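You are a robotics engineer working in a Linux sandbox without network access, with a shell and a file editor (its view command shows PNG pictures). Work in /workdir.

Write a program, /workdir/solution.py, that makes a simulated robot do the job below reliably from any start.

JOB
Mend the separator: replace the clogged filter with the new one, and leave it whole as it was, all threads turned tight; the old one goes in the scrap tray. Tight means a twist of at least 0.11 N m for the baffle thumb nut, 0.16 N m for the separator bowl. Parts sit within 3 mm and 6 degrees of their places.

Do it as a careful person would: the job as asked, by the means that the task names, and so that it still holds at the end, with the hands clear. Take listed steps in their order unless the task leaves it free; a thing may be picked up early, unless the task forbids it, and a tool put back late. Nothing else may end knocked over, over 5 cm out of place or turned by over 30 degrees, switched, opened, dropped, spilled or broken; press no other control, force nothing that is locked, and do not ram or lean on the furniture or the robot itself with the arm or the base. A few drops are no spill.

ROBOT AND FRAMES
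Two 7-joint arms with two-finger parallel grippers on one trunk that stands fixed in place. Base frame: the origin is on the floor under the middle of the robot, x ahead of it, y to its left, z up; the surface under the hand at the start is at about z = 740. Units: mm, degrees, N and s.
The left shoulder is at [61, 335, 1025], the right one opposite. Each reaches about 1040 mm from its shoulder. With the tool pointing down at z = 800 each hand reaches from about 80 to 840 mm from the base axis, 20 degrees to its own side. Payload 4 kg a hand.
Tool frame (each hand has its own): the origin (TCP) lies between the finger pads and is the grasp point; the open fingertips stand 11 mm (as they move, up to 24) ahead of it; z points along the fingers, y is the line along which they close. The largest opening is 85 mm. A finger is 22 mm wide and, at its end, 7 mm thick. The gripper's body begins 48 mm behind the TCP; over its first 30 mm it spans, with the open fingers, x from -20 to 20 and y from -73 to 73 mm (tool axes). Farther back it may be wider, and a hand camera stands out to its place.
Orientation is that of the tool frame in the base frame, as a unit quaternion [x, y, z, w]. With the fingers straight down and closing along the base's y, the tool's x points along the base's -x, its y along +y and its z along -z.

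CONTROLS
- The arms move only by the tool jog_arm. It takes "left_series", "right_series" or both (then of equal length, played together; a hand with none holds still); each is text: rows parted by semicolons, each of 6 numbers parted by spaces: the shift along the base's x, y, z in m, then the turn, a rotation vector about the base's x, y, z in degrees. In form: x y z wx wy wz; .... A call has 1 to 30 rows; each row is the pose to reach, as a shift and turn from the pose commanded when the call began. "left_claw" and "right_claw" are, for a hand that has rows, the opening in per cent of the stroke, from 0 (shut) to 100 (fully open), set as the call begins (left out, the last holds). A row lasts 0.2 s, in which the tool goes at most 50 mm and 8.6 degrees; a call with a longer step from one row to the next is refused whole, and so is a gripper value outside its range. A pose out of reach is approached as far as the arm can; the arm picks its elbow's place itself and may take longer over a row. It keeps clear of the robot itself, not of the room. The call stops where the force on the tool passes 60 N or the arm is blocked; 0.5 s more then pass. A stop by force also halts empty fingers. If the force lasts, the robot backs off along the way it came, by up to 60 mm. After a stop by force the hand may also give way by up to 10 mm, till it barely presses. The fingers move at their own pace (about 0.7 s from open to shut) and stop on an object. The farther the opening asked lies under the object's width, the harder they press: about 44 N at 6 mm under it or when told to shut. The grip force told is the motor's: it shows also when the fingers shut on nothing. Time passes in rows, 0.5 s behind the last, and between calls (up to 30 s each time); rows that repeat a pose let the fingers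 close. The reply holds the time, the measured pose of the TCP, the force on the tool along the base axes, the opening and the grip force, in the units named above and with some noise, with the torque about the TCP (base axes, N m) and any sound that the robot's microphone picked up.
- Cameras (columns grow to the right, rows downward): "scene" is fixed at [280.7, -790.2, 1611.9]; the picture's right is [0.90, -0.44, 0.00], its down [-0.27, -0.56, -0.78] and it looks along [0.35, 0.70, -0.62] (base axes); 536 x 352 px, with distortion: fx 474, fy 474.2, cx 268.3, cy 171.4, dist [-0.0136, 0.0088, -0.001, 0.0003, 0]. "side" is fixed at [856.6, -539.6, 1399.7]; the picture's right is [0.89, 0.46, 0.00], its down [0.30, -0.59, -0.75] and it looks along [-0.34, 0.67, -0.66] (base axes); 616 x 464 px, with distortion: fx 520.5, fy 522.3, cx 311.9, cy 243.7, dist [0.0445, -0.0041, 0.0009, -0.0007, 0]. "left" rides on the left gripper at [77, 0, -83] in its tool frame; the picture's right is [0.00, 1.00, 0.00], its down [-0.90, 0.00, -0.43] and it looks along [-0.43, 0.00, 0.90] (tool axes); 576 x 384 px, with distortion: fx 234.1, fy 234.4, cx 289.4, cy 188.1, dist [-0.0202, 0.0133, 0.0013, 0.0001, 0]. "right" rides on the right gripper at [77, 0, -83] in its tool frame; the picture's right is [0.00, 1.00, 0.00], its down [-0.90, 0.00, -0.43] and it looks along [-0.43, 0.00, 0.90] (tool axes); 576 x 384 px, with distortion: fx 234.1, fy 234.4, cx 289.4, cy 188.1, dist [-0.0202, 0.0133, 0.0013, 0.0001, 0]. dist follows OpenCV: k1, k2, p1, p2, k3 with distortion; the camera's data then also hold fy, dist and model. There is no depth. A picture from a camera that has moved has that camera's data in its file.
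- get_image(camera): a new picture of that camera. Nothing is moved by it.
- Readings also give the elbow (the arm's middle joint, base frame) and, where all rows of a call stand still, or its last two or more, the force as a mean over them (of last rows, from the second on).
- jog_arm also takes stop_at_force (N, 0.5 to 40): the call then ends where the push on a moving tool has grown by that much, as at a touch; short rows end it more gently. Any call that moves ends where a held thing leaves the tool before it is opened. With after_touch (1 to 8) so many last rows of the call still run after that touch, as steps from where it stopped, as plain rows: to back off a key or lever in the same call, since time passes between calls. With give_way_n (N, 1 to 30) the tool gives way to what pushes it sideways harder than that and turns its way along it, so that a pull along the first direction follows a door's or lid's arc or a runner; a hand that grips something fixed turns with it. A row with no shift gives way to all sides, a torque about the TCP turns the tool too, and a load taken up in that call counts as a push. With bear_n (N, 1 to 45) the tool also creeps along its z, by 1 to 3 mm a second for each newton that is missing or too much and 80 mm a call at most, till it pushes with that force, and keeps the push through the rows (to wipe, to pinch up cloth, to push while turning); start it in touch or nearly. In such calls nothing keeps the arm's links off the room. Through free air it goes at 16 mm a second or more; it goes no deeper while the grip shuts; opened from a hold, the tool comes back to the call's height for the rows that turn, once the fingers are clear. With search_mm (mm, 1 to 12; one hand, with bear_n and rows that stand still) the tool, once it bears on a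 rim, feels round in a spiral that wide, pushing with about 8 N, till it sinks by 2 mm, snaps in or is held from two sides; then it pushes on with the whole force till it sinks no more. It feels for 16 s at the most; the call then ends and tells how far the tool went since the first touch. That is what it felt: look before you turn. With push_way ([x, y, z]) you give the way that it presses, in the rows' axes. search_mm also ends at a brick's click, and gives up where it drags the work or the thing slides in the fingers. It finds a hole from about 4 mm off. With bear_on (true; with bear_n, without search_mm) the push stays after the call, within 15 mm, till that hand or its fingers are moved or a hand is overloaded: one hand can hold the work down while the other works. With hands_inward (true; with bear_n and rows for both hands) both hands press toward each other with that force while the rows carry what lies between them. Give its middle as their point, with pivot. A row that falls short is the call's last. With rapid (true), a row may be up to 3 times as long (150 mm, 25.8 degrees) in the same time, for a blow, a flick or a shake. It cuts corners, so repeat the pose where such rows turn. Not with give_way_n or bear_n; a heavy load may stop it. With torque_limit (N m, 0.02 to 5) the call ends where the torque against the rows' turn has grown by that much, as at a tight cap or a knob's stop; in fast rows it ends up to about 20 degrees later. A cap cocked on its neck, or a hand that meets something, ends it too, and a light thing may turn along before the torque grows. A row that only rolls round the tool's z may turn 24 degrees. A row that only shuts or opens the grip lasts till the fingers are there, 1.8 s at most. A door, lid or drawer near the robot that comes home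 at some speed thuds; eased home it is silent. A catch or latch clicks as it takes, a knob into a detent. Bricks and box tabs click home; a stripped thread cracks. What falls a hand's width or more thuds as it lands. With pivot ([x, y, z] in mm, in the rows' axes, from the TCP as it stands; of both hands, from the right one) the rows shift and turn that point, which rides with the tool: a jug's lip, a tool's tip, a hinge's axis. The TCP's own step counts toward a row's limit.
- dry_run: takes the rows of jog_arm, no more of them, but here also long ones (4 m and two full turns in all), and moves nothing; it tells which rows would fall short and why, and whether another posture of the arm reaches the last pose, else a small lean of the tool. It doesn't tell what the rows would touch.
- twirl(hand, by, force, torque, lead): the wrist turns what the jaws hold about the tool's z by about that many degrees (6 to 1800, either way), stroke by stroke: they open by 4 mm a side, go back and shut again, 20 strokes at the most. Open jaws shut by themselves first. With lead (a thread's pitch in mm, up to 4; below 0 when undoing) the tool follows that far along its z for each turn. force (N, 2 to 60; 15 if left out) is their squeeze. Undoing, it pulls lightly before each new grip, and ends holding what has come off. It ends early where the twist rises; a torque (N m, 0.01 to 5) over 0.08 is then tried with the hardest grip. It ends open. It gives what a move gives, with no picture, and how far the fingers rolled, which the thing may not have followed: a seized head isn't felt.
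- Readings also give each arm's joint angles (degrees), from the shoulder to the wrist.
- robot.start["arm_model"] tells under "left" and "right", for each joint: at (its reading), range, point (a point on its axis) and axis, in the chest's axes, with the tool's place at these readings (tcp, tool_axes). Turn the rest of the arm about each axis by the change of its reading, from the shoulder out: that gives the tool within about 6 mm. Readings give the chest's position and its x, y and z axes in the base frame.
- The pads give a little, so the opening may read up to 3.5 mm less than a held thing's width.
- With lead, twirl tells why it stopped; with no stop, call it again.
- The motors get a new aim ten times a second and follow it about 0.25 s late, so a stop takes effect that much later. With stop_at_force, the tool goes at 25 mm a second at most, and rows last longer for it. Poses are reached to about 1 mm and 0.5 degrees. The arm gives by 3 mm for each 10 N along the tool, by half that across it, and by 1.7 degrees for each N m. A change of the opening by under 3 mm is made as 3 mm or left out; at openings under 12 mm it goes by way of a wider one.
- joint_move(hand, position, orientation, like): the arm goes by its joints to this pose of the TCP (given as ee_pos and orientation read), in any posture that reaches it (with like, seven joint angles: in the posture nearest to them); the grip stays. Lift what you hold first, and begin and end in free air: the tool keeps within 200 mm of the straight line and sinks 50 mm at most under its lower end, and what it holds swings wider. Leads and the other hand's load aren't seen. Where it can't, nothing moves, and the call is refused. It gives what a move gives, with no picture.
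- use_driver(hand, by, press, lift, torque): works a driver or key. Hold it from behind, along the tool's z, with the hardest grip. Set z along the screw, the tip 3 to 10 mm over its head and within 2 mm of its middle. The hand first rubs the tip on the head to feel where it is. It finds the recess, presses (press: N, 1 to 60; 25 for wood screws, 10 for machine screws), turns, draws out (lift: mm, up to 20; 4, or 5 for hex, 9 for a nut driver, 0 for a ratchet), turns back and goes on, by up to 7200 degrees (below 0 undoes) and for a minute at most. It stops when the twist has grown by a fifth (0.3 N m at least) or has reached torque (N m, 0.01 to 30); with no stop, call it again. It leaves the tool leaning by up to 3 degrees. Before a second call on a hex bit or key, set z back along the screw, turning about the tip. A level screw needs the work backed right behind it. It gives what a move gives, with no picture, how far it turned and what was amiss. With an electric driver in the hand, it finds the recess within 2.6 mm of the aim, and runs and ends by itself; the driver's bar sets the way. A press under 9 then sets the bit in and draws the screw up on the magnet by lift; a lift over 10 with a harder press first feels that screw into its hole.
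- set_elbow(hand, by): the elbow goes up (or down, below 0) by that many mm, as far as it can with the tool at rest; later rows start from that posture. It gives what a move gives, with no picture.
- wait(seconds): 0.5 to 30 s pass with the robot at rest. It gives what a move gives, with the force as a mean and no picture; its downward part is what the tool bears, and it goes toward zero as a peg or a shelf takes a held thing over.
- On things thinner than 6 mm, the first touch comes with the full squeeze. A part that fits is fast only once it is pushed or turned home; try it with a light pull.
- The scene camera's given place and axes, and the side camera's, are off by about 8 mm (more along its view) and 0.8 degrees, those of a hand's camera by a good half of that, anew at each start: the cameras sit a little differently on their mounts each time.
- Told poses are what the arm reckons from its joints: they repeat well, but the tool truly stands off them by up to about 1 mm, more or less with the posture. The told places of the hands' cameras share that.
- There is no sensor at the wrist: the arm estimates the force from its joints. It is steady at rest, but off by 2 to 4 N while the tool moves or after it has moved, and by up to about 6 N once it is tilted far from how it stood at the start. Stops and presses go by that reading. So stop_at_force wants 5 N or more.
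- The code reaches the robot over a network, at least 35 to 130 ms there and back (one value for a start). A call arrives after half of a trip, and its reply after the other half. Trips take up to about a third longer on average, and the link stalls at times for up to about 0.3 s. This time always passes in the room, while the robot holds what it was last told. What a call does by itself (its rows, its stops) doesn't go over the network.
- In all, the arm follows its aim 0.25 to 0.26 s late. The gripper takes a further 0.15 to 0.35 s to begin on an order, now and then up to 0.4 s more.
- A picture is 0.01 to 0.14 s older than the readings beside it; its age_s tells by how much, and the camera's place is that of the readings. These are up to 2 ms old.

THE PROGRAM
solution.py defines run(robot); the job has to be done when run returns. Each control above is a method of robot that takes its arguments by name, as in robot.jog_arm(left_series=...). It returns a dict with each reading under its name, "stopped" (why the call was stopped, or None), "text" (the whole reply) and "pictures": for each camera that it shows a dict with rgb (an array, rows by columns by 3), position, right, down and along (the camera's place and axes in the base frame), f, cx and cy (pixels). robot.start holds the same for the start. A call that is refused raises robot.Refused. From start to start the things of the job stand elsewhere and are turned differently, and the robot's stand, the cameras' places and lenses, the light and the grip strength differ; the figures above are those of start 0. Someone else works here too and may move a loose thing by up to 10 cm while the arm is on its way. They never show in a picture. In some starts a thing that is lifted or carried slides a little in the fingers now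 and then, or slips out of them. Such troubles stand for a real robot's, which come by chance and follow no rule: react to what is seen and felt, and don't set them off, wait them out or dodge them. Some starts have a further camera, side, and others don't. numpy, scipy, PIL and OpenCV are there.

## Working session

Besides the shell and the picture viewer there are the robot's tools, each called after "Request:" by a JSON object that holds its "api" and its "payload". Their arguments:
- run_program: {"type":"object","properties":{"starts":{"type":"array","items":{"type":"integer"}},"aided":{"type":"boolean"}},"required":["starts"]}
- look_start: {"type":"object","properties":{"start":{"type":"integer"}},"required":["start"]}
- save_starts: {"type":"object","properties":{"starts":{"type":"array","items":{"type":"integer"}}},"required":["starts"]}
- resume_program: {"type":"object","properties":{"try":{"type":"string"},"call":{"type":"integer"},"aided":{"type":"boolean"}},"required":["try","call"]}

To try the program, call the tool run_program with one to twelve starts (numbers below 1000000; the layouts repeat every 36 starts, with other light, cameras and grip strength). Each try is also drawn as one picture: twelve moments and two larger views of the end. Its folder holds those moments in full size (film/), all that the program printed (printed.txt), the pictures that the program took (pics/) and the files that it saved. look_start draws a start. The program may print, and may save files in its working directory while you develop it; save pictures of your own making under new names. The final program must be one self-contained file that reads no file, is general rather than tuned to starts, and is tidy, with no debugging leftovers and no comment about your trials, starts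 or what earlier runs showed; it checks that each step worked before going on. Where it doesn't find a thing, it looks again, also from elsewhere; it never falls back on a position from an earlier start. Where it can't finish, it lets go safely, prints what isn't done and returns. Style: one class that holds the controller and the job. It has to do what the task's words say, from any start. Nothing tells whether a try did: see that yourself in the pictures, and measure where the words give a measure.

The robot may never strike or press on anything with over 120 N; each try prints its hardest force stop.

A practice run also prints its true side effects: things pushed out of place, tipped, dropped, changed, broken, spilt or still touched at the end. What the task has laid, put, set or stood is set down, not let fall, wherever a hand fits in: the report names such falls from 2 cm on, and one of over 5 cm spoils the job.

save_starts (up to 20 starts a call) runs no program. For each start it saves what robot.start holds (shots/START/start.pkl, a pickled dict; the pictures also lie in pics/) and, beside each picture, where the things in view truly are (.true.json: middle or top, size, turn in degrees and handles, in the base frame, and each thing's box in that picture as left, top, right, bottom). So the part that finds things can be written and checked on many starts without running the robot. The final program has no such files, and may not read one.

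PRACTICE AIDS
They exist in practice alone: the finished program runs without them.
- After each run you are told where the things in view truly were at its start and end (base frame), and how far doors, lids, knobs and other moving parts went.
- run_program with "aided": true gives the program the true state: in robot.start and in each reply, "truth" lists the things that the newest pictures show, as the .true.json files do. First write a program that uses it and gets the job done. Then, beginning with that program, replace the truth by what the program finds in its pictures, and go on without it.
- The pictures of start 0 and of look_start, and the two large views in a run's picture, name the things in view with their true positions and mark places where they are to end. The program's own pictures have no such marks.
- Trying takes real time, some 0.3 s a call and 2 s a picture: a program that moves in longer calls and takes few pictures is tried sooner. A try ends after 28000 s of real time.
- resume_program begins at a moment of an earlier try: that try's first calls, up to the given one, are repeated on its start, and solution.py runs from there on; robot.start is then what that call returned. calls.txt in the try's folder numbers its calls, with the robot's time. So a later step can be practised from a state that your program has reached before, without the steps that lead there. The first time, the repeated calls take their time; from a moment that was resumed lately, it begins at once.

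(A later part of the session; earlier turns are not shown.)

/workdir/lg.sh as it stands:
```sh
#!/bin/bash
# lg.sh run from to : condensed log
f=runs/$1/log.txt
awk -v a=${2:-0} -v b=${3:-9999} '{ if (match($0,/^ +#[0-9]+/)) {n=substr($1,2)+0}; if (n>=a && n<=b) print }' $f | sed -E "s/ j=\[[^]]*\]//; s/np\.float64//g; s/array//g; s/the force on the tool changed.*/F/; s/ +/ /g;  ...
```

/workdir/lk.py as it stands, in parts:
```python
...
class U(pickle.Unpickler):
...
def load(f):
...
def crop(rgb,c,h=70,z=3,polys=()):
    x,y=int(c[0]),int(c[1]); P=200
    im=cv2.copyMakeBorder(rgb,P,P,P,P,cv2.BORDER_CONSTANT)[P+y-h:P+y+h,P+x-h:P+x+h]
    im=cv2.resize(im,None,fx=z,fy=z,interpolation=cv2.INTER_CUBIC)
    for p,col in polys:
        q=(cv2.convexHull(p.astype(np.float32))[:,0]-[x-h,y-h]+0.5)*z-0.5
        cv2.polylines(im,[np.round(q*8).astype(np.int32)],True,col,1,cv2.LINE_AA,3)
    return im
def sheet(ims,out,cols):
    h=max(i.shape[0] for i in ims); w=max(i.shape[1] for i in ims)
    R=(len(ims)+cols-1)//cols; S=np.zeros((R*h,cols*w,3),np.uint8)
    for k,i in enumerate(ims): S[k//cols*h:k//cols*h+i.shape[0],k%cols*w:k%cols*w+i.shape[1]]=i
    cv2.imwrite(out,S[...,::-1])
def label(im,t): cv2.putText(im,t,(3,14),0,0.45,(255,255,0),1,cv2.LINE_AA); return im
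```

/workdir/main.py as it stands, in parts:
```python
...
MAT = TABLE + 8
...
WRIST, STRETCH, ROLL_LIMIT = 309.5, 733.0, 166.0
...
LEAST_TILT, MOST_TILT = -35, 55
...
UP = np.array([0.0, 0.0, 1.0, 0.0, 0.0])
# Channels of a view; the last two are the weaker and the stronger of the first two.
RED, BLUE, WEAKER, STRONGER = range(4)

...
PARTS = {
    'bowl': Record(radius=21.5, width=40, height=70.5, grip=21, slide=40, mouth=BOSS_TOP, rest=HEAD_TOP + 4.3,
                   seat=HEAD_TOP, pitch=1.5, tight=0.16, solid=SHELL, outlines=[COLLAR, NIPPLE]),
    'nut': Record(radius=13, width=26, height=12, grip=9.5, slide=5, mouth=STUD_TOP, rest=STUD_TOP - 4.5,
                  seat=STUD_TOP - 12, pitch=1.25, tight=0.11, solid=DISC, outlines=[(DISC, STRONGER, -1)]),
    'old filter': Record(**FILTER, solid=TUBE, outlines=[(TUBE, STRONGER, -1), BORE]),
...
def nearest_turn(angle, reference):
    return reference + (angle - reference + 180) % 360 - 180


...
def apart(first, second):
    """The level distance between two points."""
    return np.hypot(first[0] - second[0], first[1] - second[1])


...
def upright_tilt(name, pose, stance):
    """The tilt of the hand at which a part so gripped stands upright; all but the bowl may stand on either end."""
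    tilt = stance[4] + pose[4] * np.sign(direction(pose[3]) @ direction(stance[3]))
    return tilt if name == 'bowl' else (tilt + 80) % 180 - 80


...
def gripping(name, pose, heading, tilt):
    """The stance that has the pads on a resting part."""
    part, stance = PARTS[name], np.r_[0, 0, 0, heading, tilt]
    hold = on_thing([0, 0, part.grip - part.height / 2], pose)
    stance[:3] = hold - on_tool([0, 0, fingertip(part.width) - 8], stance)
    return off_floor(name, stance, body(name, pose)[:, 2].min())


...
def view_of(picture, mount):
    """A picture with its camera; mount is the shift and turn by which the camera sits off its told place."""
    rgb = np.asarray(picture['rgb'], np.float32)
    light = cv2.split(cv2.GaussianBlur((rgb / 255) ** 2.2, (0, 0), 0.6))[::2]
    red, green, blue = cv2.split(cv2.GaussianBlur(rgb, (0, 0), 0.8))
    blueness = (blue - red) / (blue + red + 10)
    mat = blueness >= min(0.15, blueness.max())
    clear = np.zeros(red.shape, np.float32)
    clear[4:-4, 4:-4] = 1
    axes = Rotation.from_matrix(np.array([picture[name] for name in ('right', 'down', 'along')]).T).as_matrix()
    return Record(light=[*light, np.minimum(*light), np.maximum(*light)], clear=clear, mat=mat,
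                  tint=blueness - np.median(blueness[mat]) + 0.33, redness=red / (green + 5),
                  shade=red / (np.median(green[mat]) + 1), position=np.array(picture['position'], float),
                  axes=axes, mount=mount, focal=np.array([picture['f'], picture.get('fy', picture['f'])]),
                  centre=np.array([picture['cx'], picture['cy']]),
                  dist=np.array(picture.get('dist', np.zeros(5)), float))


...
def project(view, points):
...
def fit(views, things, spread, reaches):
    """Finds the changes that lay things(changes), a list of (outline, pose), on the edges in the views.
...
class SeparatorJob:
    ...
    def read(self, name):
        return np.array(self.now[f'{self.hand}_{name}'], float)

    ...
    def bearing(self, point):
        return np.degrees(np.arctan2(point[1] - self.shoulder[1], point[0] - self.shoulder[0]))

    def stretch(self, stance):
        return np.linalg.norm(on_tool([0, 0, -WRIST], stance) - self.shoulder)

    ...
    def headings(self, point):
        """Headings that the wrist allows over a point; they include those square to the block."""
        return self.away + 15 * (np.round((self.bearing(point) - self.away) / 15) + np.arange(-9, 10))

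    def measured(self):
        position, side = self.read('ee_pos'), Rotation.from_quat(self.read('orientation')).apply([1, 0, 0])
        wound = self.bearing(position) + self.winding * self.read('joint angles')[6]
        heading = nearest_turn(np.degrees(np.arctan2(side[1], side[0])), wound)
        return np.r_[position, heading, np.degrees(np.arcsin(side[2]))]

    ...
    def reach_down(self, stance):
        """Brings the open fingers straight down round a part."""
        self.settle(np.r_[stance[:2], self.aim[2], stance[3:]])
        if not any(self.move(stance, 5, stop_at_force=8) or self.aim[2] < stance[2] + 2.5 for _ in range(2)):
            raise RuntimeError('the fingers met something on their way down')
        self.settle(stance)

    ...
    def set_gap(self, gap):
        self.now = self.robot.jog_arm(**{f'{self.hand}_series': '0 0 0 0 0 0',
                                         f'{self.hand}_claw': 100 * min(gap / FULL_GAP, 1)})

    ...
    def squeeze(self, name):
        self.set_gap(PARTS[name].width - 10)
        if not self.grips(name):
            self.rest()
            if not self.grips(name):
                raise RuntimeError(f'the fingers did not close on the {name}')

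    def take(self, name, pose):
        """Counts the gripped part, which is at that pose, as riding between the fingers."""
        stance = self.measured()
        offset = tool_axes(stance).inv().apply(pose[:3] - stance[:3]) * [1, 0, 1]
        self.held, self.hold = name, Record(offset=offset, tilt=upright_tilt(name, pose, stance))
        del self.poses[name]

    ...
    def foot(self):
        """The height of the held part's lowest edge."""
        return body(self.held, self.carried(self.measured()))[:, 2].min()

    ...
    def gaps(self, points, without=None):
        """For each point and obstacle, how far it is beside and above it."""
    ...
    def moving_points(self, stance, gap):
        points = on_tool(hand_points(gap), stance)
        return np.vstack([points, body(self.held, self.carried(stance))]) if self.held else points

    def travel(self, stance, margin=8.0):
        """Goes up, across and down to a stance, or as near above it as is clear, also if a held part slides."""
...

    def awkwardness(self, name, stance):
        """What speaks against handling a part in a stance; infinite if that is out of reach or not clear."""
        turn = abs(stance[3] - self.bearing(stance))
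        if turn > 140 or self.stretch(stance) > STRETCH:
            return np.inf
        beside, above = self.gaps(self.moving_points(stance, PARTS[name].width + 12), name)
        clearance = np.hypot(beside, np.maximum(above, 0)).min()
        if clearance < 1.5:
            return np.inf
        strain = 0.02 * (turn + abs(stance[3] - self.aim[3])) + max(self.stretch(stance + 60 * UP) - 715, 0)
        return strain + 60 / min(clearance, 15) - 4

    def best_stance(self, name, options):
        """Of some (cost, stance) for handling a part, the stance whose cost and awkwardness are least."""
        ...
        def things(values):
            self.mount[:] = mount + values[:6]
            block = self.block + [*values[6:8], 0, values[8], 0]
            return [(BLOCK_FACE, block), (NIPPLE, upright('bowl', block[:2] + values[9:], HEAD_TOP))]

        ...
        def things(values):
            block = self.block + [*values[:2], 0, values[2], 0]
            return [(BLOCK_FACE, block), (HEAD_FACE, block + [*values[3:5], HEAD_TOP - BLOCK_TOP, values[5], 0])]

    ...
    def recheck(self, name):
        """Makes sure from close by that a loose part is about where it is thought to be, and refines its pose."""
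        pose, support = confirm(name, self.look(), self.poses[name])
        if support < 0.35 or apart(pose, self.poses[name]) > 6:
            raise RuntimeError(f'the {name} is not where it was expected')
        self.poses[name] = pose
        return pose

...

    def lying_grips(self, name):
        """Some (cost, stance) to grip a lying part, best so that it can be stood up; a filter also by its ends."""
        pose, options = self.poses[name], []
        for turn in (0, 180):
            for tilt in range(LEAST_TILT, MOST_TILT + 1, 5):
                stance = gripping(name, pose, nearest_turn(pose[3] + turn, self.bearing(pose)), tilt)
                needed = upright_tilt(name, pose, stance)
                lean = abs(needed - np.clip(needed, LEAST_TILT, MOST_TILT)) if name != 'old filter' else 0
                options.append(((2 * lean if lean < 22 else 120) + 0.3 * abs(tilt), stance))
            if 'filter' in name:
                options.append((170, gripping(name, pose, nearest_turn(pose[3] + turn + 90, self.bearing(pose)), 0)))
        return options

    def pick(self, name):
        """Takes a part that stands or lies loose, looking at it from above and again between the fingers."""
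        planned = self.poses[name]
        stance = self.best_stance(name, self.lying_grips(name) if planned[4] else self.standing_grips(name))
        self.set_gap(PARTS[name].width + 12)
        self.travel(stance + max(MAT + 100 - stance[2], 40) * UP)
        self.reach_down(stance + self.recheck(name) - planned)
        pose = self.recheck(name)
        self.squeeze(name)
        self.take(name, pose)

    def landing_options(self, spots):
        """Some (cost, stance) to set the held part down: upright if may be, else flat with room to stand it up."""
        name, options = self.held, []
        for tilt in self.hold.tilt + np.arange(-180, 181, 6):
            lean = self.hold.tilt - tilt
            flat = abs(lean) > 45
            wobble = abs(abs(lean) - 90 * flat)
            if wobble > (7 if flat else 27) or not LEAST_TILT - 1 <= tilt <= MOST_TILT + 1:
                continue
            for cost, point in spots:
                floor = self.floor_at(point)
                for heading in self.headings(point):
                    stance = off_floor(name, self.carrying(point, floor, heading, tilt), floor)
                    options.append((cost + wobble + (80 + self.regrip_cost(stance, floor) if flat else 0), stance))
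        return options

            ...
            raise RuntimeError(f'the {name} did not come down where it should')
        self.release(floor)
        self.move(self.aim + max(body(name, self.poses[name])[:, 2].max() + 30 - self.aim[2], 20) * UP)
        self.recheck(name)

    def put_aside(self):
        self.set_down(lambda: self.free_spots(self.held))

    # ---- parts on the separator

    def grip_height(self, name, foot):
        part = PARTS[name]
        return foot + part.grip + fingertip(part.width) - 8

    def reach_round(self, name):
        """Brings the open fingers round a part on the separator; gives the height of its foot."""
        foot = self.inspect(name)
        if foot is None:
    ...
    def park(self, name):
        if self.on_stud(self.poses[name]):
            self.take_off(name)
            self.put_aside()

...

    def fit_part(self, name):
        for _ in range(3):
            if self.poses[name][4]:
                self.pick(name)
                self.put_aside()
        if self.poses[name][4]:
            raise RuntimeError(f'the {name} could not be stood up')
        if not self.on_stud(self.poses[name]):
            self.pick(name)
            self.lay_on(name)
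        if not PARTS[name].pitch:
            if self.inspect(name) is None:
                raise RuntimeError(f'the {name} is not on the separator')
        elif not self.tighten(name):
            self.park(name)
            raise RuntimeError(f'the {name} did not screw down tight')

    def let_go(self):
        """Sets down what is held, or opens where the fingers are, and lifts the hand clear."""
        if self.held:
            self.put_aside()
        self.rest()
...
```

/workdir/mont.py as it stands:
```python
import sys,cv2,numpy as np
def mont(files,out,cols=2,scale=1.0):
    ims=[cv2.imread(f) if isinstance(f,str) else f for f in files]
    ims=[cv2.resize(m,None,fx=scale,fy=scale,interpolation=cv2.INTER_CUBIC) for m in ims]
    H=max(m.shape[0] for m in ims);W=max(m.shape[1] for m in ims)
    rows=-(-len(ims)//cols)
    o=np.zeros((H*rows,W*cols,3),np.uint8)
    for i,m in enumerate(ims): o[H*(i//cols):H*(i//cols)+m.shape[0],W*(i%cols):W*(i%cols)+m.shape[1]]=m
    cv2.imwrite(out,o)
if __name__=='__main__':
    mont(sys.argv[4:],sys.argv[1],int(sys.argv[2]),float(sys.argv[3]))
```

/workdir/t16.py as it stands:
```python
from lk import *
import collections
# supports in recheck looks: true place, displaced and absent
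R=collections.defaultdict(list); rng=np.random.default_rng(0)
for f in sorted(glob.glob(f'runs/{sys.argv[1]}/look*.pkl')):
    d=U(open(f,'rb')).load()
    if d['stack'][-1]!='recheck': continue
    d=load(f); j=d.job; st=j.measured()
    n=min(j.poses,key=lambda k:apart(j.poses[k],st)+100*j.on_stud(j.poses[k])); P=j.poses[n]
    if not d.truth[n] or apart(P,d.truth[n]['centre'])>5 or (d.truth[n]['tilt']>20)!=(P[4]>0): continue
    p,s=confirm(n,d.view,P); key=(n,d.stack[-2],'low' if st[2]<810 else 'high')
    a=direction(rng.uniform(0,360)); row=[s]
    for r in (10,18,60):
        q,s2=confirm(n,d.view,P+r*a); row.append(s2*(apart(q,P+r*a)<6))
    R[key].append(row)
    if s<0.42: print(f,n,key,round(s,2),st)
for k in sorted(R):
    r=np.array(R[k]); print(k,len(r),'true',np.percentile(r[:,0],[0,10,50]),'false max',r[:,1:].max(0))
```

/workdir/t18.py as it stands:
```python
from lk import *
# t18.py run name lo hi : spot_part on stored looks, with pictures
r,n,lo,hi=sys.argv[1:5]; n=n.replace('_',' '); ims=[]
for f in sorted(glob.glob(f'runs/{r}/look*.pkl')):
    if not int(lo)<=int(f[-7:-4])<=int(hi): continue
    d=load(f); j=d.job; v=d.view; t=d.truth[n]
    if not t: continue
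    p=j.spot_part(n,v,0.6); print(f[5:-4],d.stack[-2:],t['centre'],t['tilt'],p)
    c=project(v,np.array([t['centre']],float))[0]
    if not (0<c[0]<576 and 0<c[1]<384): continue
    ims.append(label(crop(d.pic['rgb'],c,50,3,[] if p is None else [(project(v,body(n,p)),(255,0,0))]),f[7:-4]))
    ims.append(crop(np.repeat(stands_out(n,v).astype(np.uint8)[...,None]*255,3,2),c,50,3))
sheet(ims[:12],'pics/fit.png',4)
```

View /workdir/pics/fit.png

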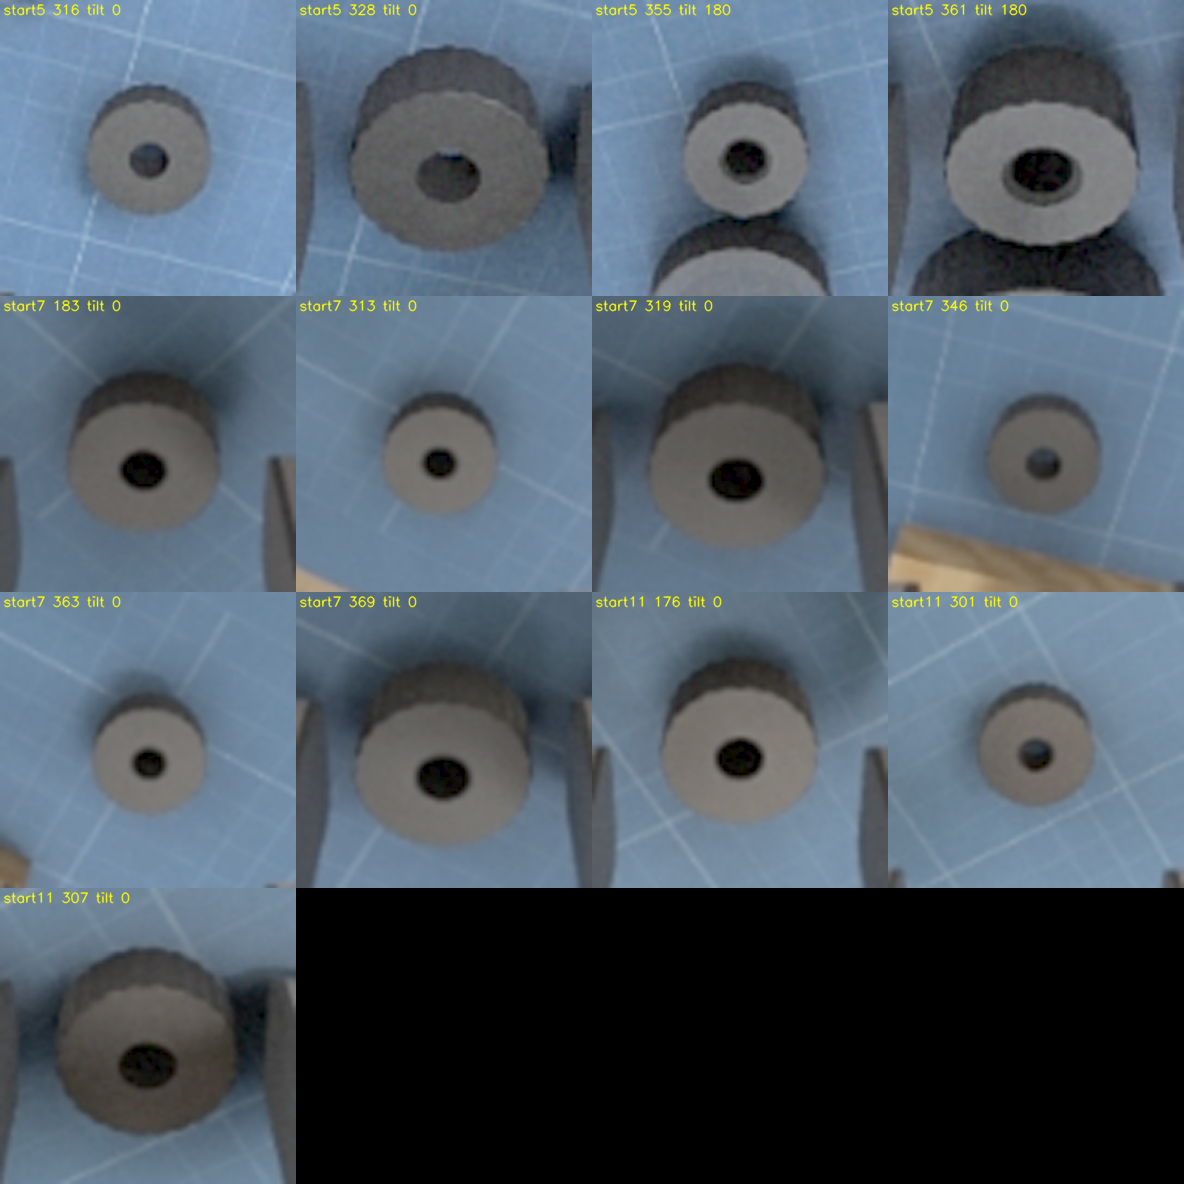

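```bash
cd /workdir && python3 - <<'E'
from lk import *
ims=[]
for r,lo,hi in (('024_start8',200,400),('024_start11',200,400),('023_start3',200,400)):
  for f in sorted(glob.glob(f'runs/{r}/look*.pkl')):
    n=int(f.split('look')[1][:-4])
    if not lo<=n<=hi: continue
    d=U(open(f,'rb')).load()
    t=d['truth'].get('new filter')
    if not t or d['stack'][-1] not in('recheck',): continue
    d=load(f)
    if apart(d.job.measured(),t['centre'])>45: continue
    c=project(d.view,np.array([t['centre']],float))[0]
    im=crop(d.pic['rgb'],c,42,3)
    ims.append(label(im,f'{r[4:]} {n} tilt {t["tilt"]}'))
print(len(ims)); sheet(ims[:20],'pics/fit.png',5)
E
```

```text
21
```

View /workdir/pics/fit.png

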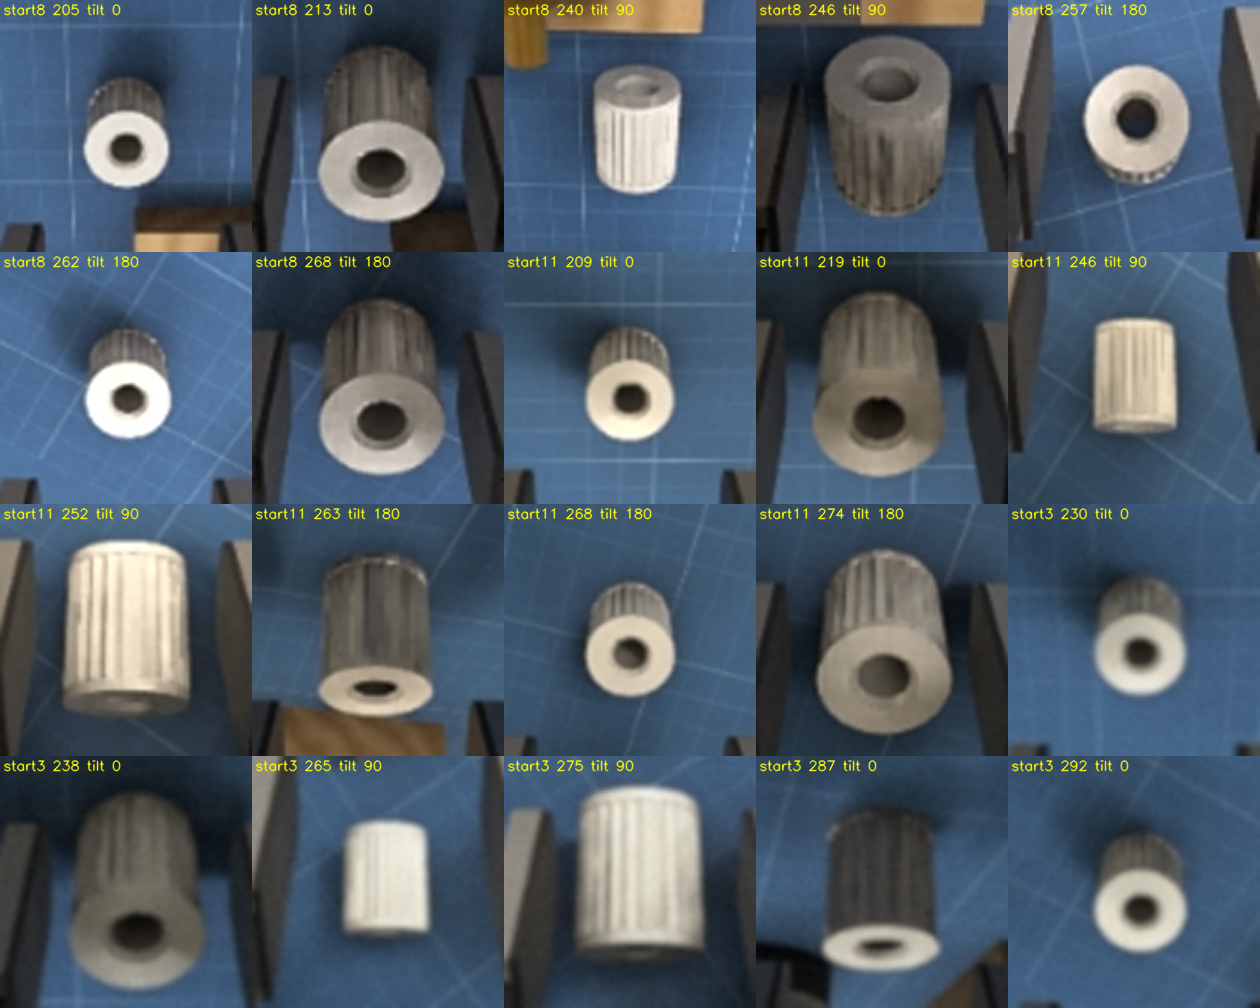

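```bash
cd /workdir && python3 t18.py 024_start10 old_filter 194 300 | cut -c1-150; W=200 ./lg.sh 024_start10 194 262 | grep -E 'best_stance|recheck|!!'
```

```text
024_start10/look201 ['locate', 'search'] [641.0, 144.0, 759.0] 90 [641.66 141.96 759.   213.78  90.  ]
024_start10/look208 ['locate', 'search'] [641.0, 144.0, 759.0] 90 None
024_start10/look212 ['locate', 'search'] [641.0, 144.0, 759.0] 90 None
024_start10/look215 ['locate', 'search'] [641.0, 144.0, 759.0] 90 None
024_start10/look218 ['locate', 'search'] [641.0, 144.0, 759.0] 90 None
024_start10/look221 ['locate', 'search'] [641.0, 144.0, 759.0] 90 None
024_start10/look228 ['locate', 'inspect'] [641.0, 144.0, 759.0] 90 None
024_start10/look231 ['locate', 'inspect'] [641.0, 144.0, 759.0] 90 None
024_start10/look236 ['locate', 'search'] [641.0, 144.0, 759.0] 90 None
024_start10/look240 ['locate', 'search'] [641.0, 144.0, 759.0] 90 [642.83 140.83 761.     0.     0.  ]
024_start10/look244 ['pick', 'recheck'] [641.0, 144.0, 759.0] 90 None
024_start10/look251 ['locate', 'search'] [641.0, 144.0, 759.0] 90 None
024_start10/look255 ['locate', 'search'] [641.0, 144.0, 759.0] 90 [644.05 141.69 761.     0.     0.  ]
024_start10/look259 ['pick', 'recheck'] [641.0, 144.0, 759.0] 90 None
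024_start10/look266 ['locate', 'search'] [641.0, 144.0, 759.0] 90 None
024_start10/look270 ['locate', 'search'] [641.0, 144.0, 759.0] 90 None
024_start10/look273 ['locate', 'search'] [641.0, 144.0, 759.0] 90 None
024_start10/look276 ['locate', 'search'] [641.0, 144.0, 759.0] 90 None
024_start10/look279 ['locate', 'search'] [641.0, 144.0, 759.0] 90 None
024_start10/look286 ['locate', 'inspect'] [641.0, 144.0, 759.0] 90 None
024_start10/look289 ['locate', 'inspect'] [641.0, 144.0, 759.0] 90 None
024_start10/look294 ['locate', 'search'] [641.0, 144.0, 759.0] 90 None
024_start10/look298 ['locate', 'search'] [641.0, 144.0, 759.0] 90 [643.15 141.43 761.     0.     0.  ]
!! 194 RuntimeError('the old filter slipped out of the fingers')
!! 201 RuntimeError('there is no room to handle the old filter')
!! 221 RuntimeError('the old filter was not found')
< best_stance ['old filter'] [641.96 137.57 778.88 75.05 12. ] 
!! 244 RuntimeError('the old filter is not where it was expected')
< best_stance ['old filter'] [644.06 136.67 778.44 90.05 18. ] 
!! 259 RuntimeError('the old filter is not where it was expected')
```

View /workdir/pics/fit.png

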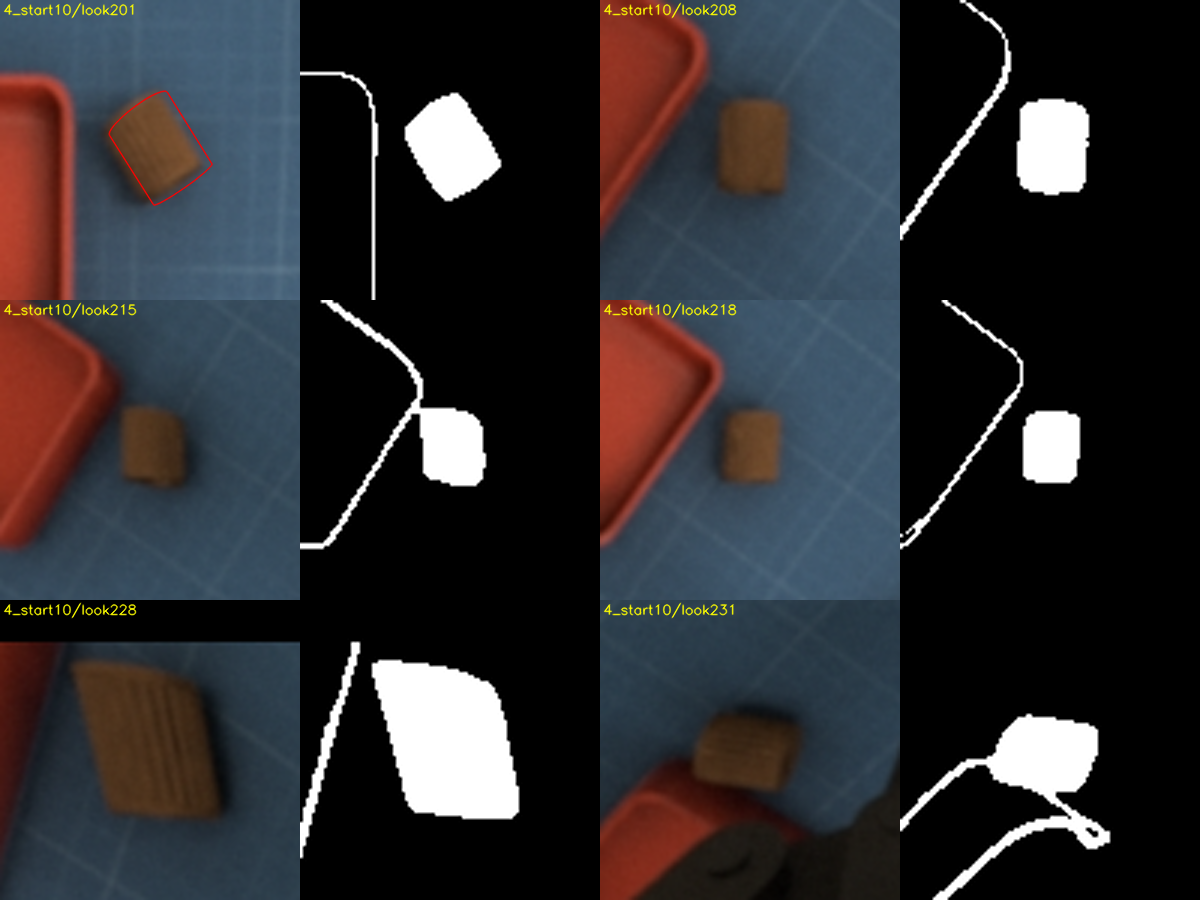

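```bash
cd /workdir && python3 - <<'E'
s=open('main.py').read()
def rep(a,b,n=1):
    global s
    assert s.count(a)==n,(a,s.count(a))
    s=s.replace(a,b)
rep('''# Channels of a view; the last two are the weaker and the stronger of the first two.
RED, BLUE, WEAKER, STRONGER = range(4)''','''# Channels of a view; only pale things are bright in PALE, and the mat, wood and tray are bright in GROUND.
RED, BLUE, PALE, GROUND = range(4)''')
s=s.replace('STRONGER','GROUND').replace('WEAKER','PALE')
rep('''    return Record(light=[*light, np.minimum(*light), np.maximum(*light)], clear=clear, mat=mat,
''','''    return Record(light=[*light, np.minimum(*light), np.maximum(light[RED], 2.5 * light[BLUE])], clear=clear, mat=mat,
''')
rep('''    """The tilt of the hand at which a part so gripped stands upright; all but the bowl may stand on either end."""''','''    """The tilt of the hand at which a part so gripped stands upright; a filter may stand on either end."""''')
rep("return tilt if name == 'bowl' else (tilt + 80) % 180 - 80","return (tilt + 80) % 180 - 80 if 'filter' in name else tilt")
rep('''    def awkwardness(self, name, stance):
''','''    def clearance(self, name, stance):
        """How near the hand, barely open round a part, comes to other things."""
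        beside, above = self.gaps(self.moving_points(stance, PARTS[name].width + 6), name)
        return np.hypot(beside, np.maximum(above, 0)).min()

    def awkwardness(self, name, stance):
''')
rep('''        if turn > 140 or self.stretch(stance) > STRETCH:
            return np.inf
        beside, above = self.gaps(self.moving_points(stance, PARTS[name].width + 12), name)
        clearance = np.hypot(beside, np.maximum(above, 0)).min()
        if clearance < 1.5:
            return np.inf
''','''        clearance = self.clearance(name, stance) if turn < 140 and self.stretch(stance) < STRETCH else 0
        if clearance < 1.5:
            return np.inf
''')
rep("return strain + 60 / min(clearance, 15) - 4","return strain + 90 / min(clearance, 18) - 5")
a=s.index("    def lying_grips(self, name):"); b=s.index("    def landing_options(self, spots):")
s=s[:a]+'''    def lying_grips(self, name):
        """Some (cost, stance) to grip a lying part, best so that it can be stood up; a filter also by its ends."""
        pose, options = self.poses[name], []
        for turn in range(0, 360, 90 if 'filter' in name else 180):
            for tilt in range(LEAST_TILT, MOST_TILT + 1, 5):
                stance = gripping(name, pose, nearest_turn(pose[3] + turn, self.bearing(pose)), tilt)
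                needed = upright_tilt(name, pose, stance)
                lean = abs(needed - np.clip(needed, LEAST_TILT, MOST_TILT)) if name != 'old filter' else 0
                cost = 170 if turn % 180 else 120 if lean > 22 else 2 * lean
                options.append((cost + 0.3 * abs(tilt), stance))
        return options

    def pick(self, name, grips=None):
        """Takes a part that stands or lies loose, looking at it from above and again between the fingers."""
        planned = self.poses[name]
        stance = self.best_stance(name, grips or (self.lying_grips if planned[4] else self.standing_grips)(name))
        self.set_gap(PARTS[name].width + np.clip(2 * self.clearance(name, stance), 6, 12))
        self.travel(stance + max(MAT + 100 - stance[2], 40) * UP)
        self.reach_down(stance + self.recheck(name) - planned)
        pose = self.recheck(name)
        self.squeeze(name)
        self.take(name, pose)

'''+s[b:]
rep('''    # ---- parts on the separator
''','''    def tip_over(self, name):
        """Lays a part that stands on its head onto its side, from where it can be stood on its foot."""
        pose = self.poses[name]
        self.pick(name, [(0, gripping(name, pose, heading, MOST_TILT - 5)) for heading in self.headings(pose)])
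        self.hold.tilt -= 180
        self.put_aside()

    # ---- parts on the separator
''')
rep('''            self.park(name)
            raise RuntimeError(f'the {name} did not screw down tight')
''','''            self.park(name)
            if name == 'nut':
                # Its thread takes from one side only, and it may have turned over in a fall.
                self.tip_over(name)
                self.stand_up(name)
            raise RuntimeError(f'the {name} did not screw down tight')
''')
rep('''    def fit_part(self, name):
        for _ in range(3):
            if self.poses[name][4]:
                self.pick(name)
                self.put_aside()
        if self.poses[name][4]:
            raise RuntimeError(f'the {name} could not be stood up')
''','''    def fit_part(self, name):
        self.stand_up(name)
''')
rep('''    def tip_over(self, name):
''','''    def stand_up(self, name):
        for _ in range(3):
            if self.poses[name][4]:
                self.pick(name)
                self.put_aside()
        if self.poses[name][4]:
            raise RuntimeError(f'the {name} could not be stood up')

    def tip_over(self, name):
''')
open('main.py','w').write(s)
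E
awk 'length>120' main.py; python3 t18.py 024_start10 old_filter 194 300 | cut -c1-150;  python3 t16.py '02[24]_*'; cat t8.py | head -30
```

```text
024_start10/look201 ['locate', 'search'] [641.0, 144.0, 759.0] 90 [641.49 143.32 759.   213.1   90.  ]
024_start10/look208 ['locate', 'search'] [641.0, 144.0, 759.0] 90 [641.58 143.33 759.   210.77  90.  ]
024_start10/look212 ['locate', 'search'] [641.0, 144.0, 759.0] 90 None
024_start10/look215 ['locate', 'search'] [641.0, 144.0, 759.0] 90 [643.33 142.47 759.    38.19  90.  ]
024_start10/look218 ['locate', 'search'] [641.0, 144.0, 759.0] 90 [641.39 143.49 759.   213.27  90.  ]
024_start10/look221 ['locate', 'search'] [641.0, 144.0, 759.0] 90 None
024_start10/look228 ['locate', 'inspect'] [641.0, 144.0, 759.0] 90 [641.27 145.48 759.   218.78  90.  ]
024_start10/look231 ['locate', 'inspect'] [641.0, 144.0, 759.0] 90 None
024_start10/look236 ['locate', 'search'] [641.0, 144.0, 759.0] 90 [642.11 142.2  759.   217.09  90.  ]
024_start10/look240 ['locate', 'search'] [641.0, 144.0, 759.0] 90 [641.68 142.69 759.   212.68  90.  ]
024_start10/look244 ['pick', 'recheck'] [641.0, 144.0, 759.0] 90 [642.18 144.69 759.    33.79  90.  ]
024_start10/look251 ['locate', 'search'] [641.0, 144.0, 759.0] 90 [641.54 142.97 759.   213.89  90.  ]
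024_start10/look255 ['locate', 'search'] [641.0, 144.0, 759.0] 90 [642.56 143.31 759.   213.27  90.  ]
024_start10/look259 ['pick', 'recheck'] [641.0, 144.0, 759.0] 90 [641.48 144.27 759.   212.64  90.  ]
024_start10/look266 ['locate', 'search'] [641.0, 144.0, 759.0] 90 [641.57 143.13 759.   212.5   90.  ]
024_start10/look270 ['locate', 'search'] [641.0, 144.0, 759.0] 90 None
024_start10/look273 ['locate', 'search'] [641.0, 144.0, 759.0] 90 None
024_start10/look276 ['locate', 'search'] [641.0, 144.0, 759.0] 90 [641.41 143.18 759.   211.99  90.  ]
024_start10/look279 ['locate', 'search'] [641.0, 144.0, 759.0] 90 None
024_start10/look286 ['locate', 'inspect'] [641.0, 144.0, 759.0] 90 [641.18 145.5  759.    38.85  90.  ]
024_start10/look289 ['locate', 'inspect'] [641.0, 144.0, 759.0] 90 None
024_start10/look294 ['locate', 'search'] [641.0, 144.0, 759.0] 90 [641.58 143.88 759.   220.06  90.  ]
024_start10/look298 ['locate', 'search'] [641.0, 144.0, 759.0] 90 [642.17 143.12 759.   213.87  90.  ]
runs/024_start7/look540.pkl bowl ('bowl', 'set_down', 'high') 0.39 [ 499.7 -106.6  848.1   30.4   52.1]
('bowl', 'pick', 'high') 17 true [0.42 0.56 0.61] false max [0.28 0.26 0.21]
('bowl', 'pick', 'low') 17 true [0.48 0.5  0.55] false max [0.28 0.26 0.15]
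('bowl', 'set_down', 'high') 15 true [0.39 0.47 0.6 ] false max [0.26 0.19 0.13]
('new filter', 'pick', 'high') 19 true [0.64 0.83 0.88] false max [0.29 0.3  0.  ]
('new filter', 'pick', 'low') 19 true [0.58 0.74 0.86] false max [0.32 0.24 0.  ]
('nut', 'pick', 'high') 16 true [0.76 0.81 0.86] false max [0.43 0.   0.  ]
('nut', 'pick', 'low') 14 true [0.68 0.7  0.79] false max [0.39 0.28 0.  ]
('nut', 'set_down', 'low') 13 true [0.83 0.84 0.88] false max [0.36 0.   0.  ]
('old filter', 'pick', 'high') 2 true [0.48 0.52 0.66] false max [0.31 0.   0.1 ]
('old filter', 'pick', 'low') 2 true [0.58 0.59 0.63] false max [0.13 0.   0.  ]
('old filter', 'set_down', 'low') 11 true [0.63 0.65 0.7 ] false max [0.33 0.21 0.09]
# refind_head scatter and seen_on_stud
from lk import *
import collections,copy
R=collections.defaultdict(list); S=collections.defaultdict(list)
for f in sorted(glob.glob(f'runs/{sys.argv[1]}_start*/look*.pkl')):
    d=load(f); j=d.job
    if j.head is None or 'survey' in d.stack: continue
    st=j.measured()
    if apart(st,j.head)>25 or st[2]>905: continue
    h0=j.head.copy(); j.refind_head(d.view)
    e=tool_axes(np.r_[st[:4],0]).inv().apply(j.head[:3]-h0[:3])
    on=[n for n in PARTS if d.truth[n] and apart(d.truth[n]['centre'],h0)<3 and n!=j.held and d.truth[n]['centre'][2]-PARTS[n].height/2<PARTS[n].rest+2]
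    R[(j.held,on[0] if on else None,'survey' in d.stack)].append([*e[:2],apart(j.head,j.block)])
    if not j.held and 'survey' not in d.stack:
        for n in PARTS:
            if on and list(PARTS).index(on[0])<list(PARTS).index(n) and not(on[0]=='old filter'): continue
            foot=j.seen_on_stud(n,d.view)
            S[(n,n in on)].append(np.nan if foot is None else foot-(d.truth[n]['centre'][2]-PARTS[n].height/2 if n in on else 0))
for k,v in R.items():
    v=np.array(v); print(k,len(v),'mean',v.mean(0),'sd',v.std(0),'max',np.abs(v).max(0))
for k,v in S.items(): print(k,np.array(v))
```

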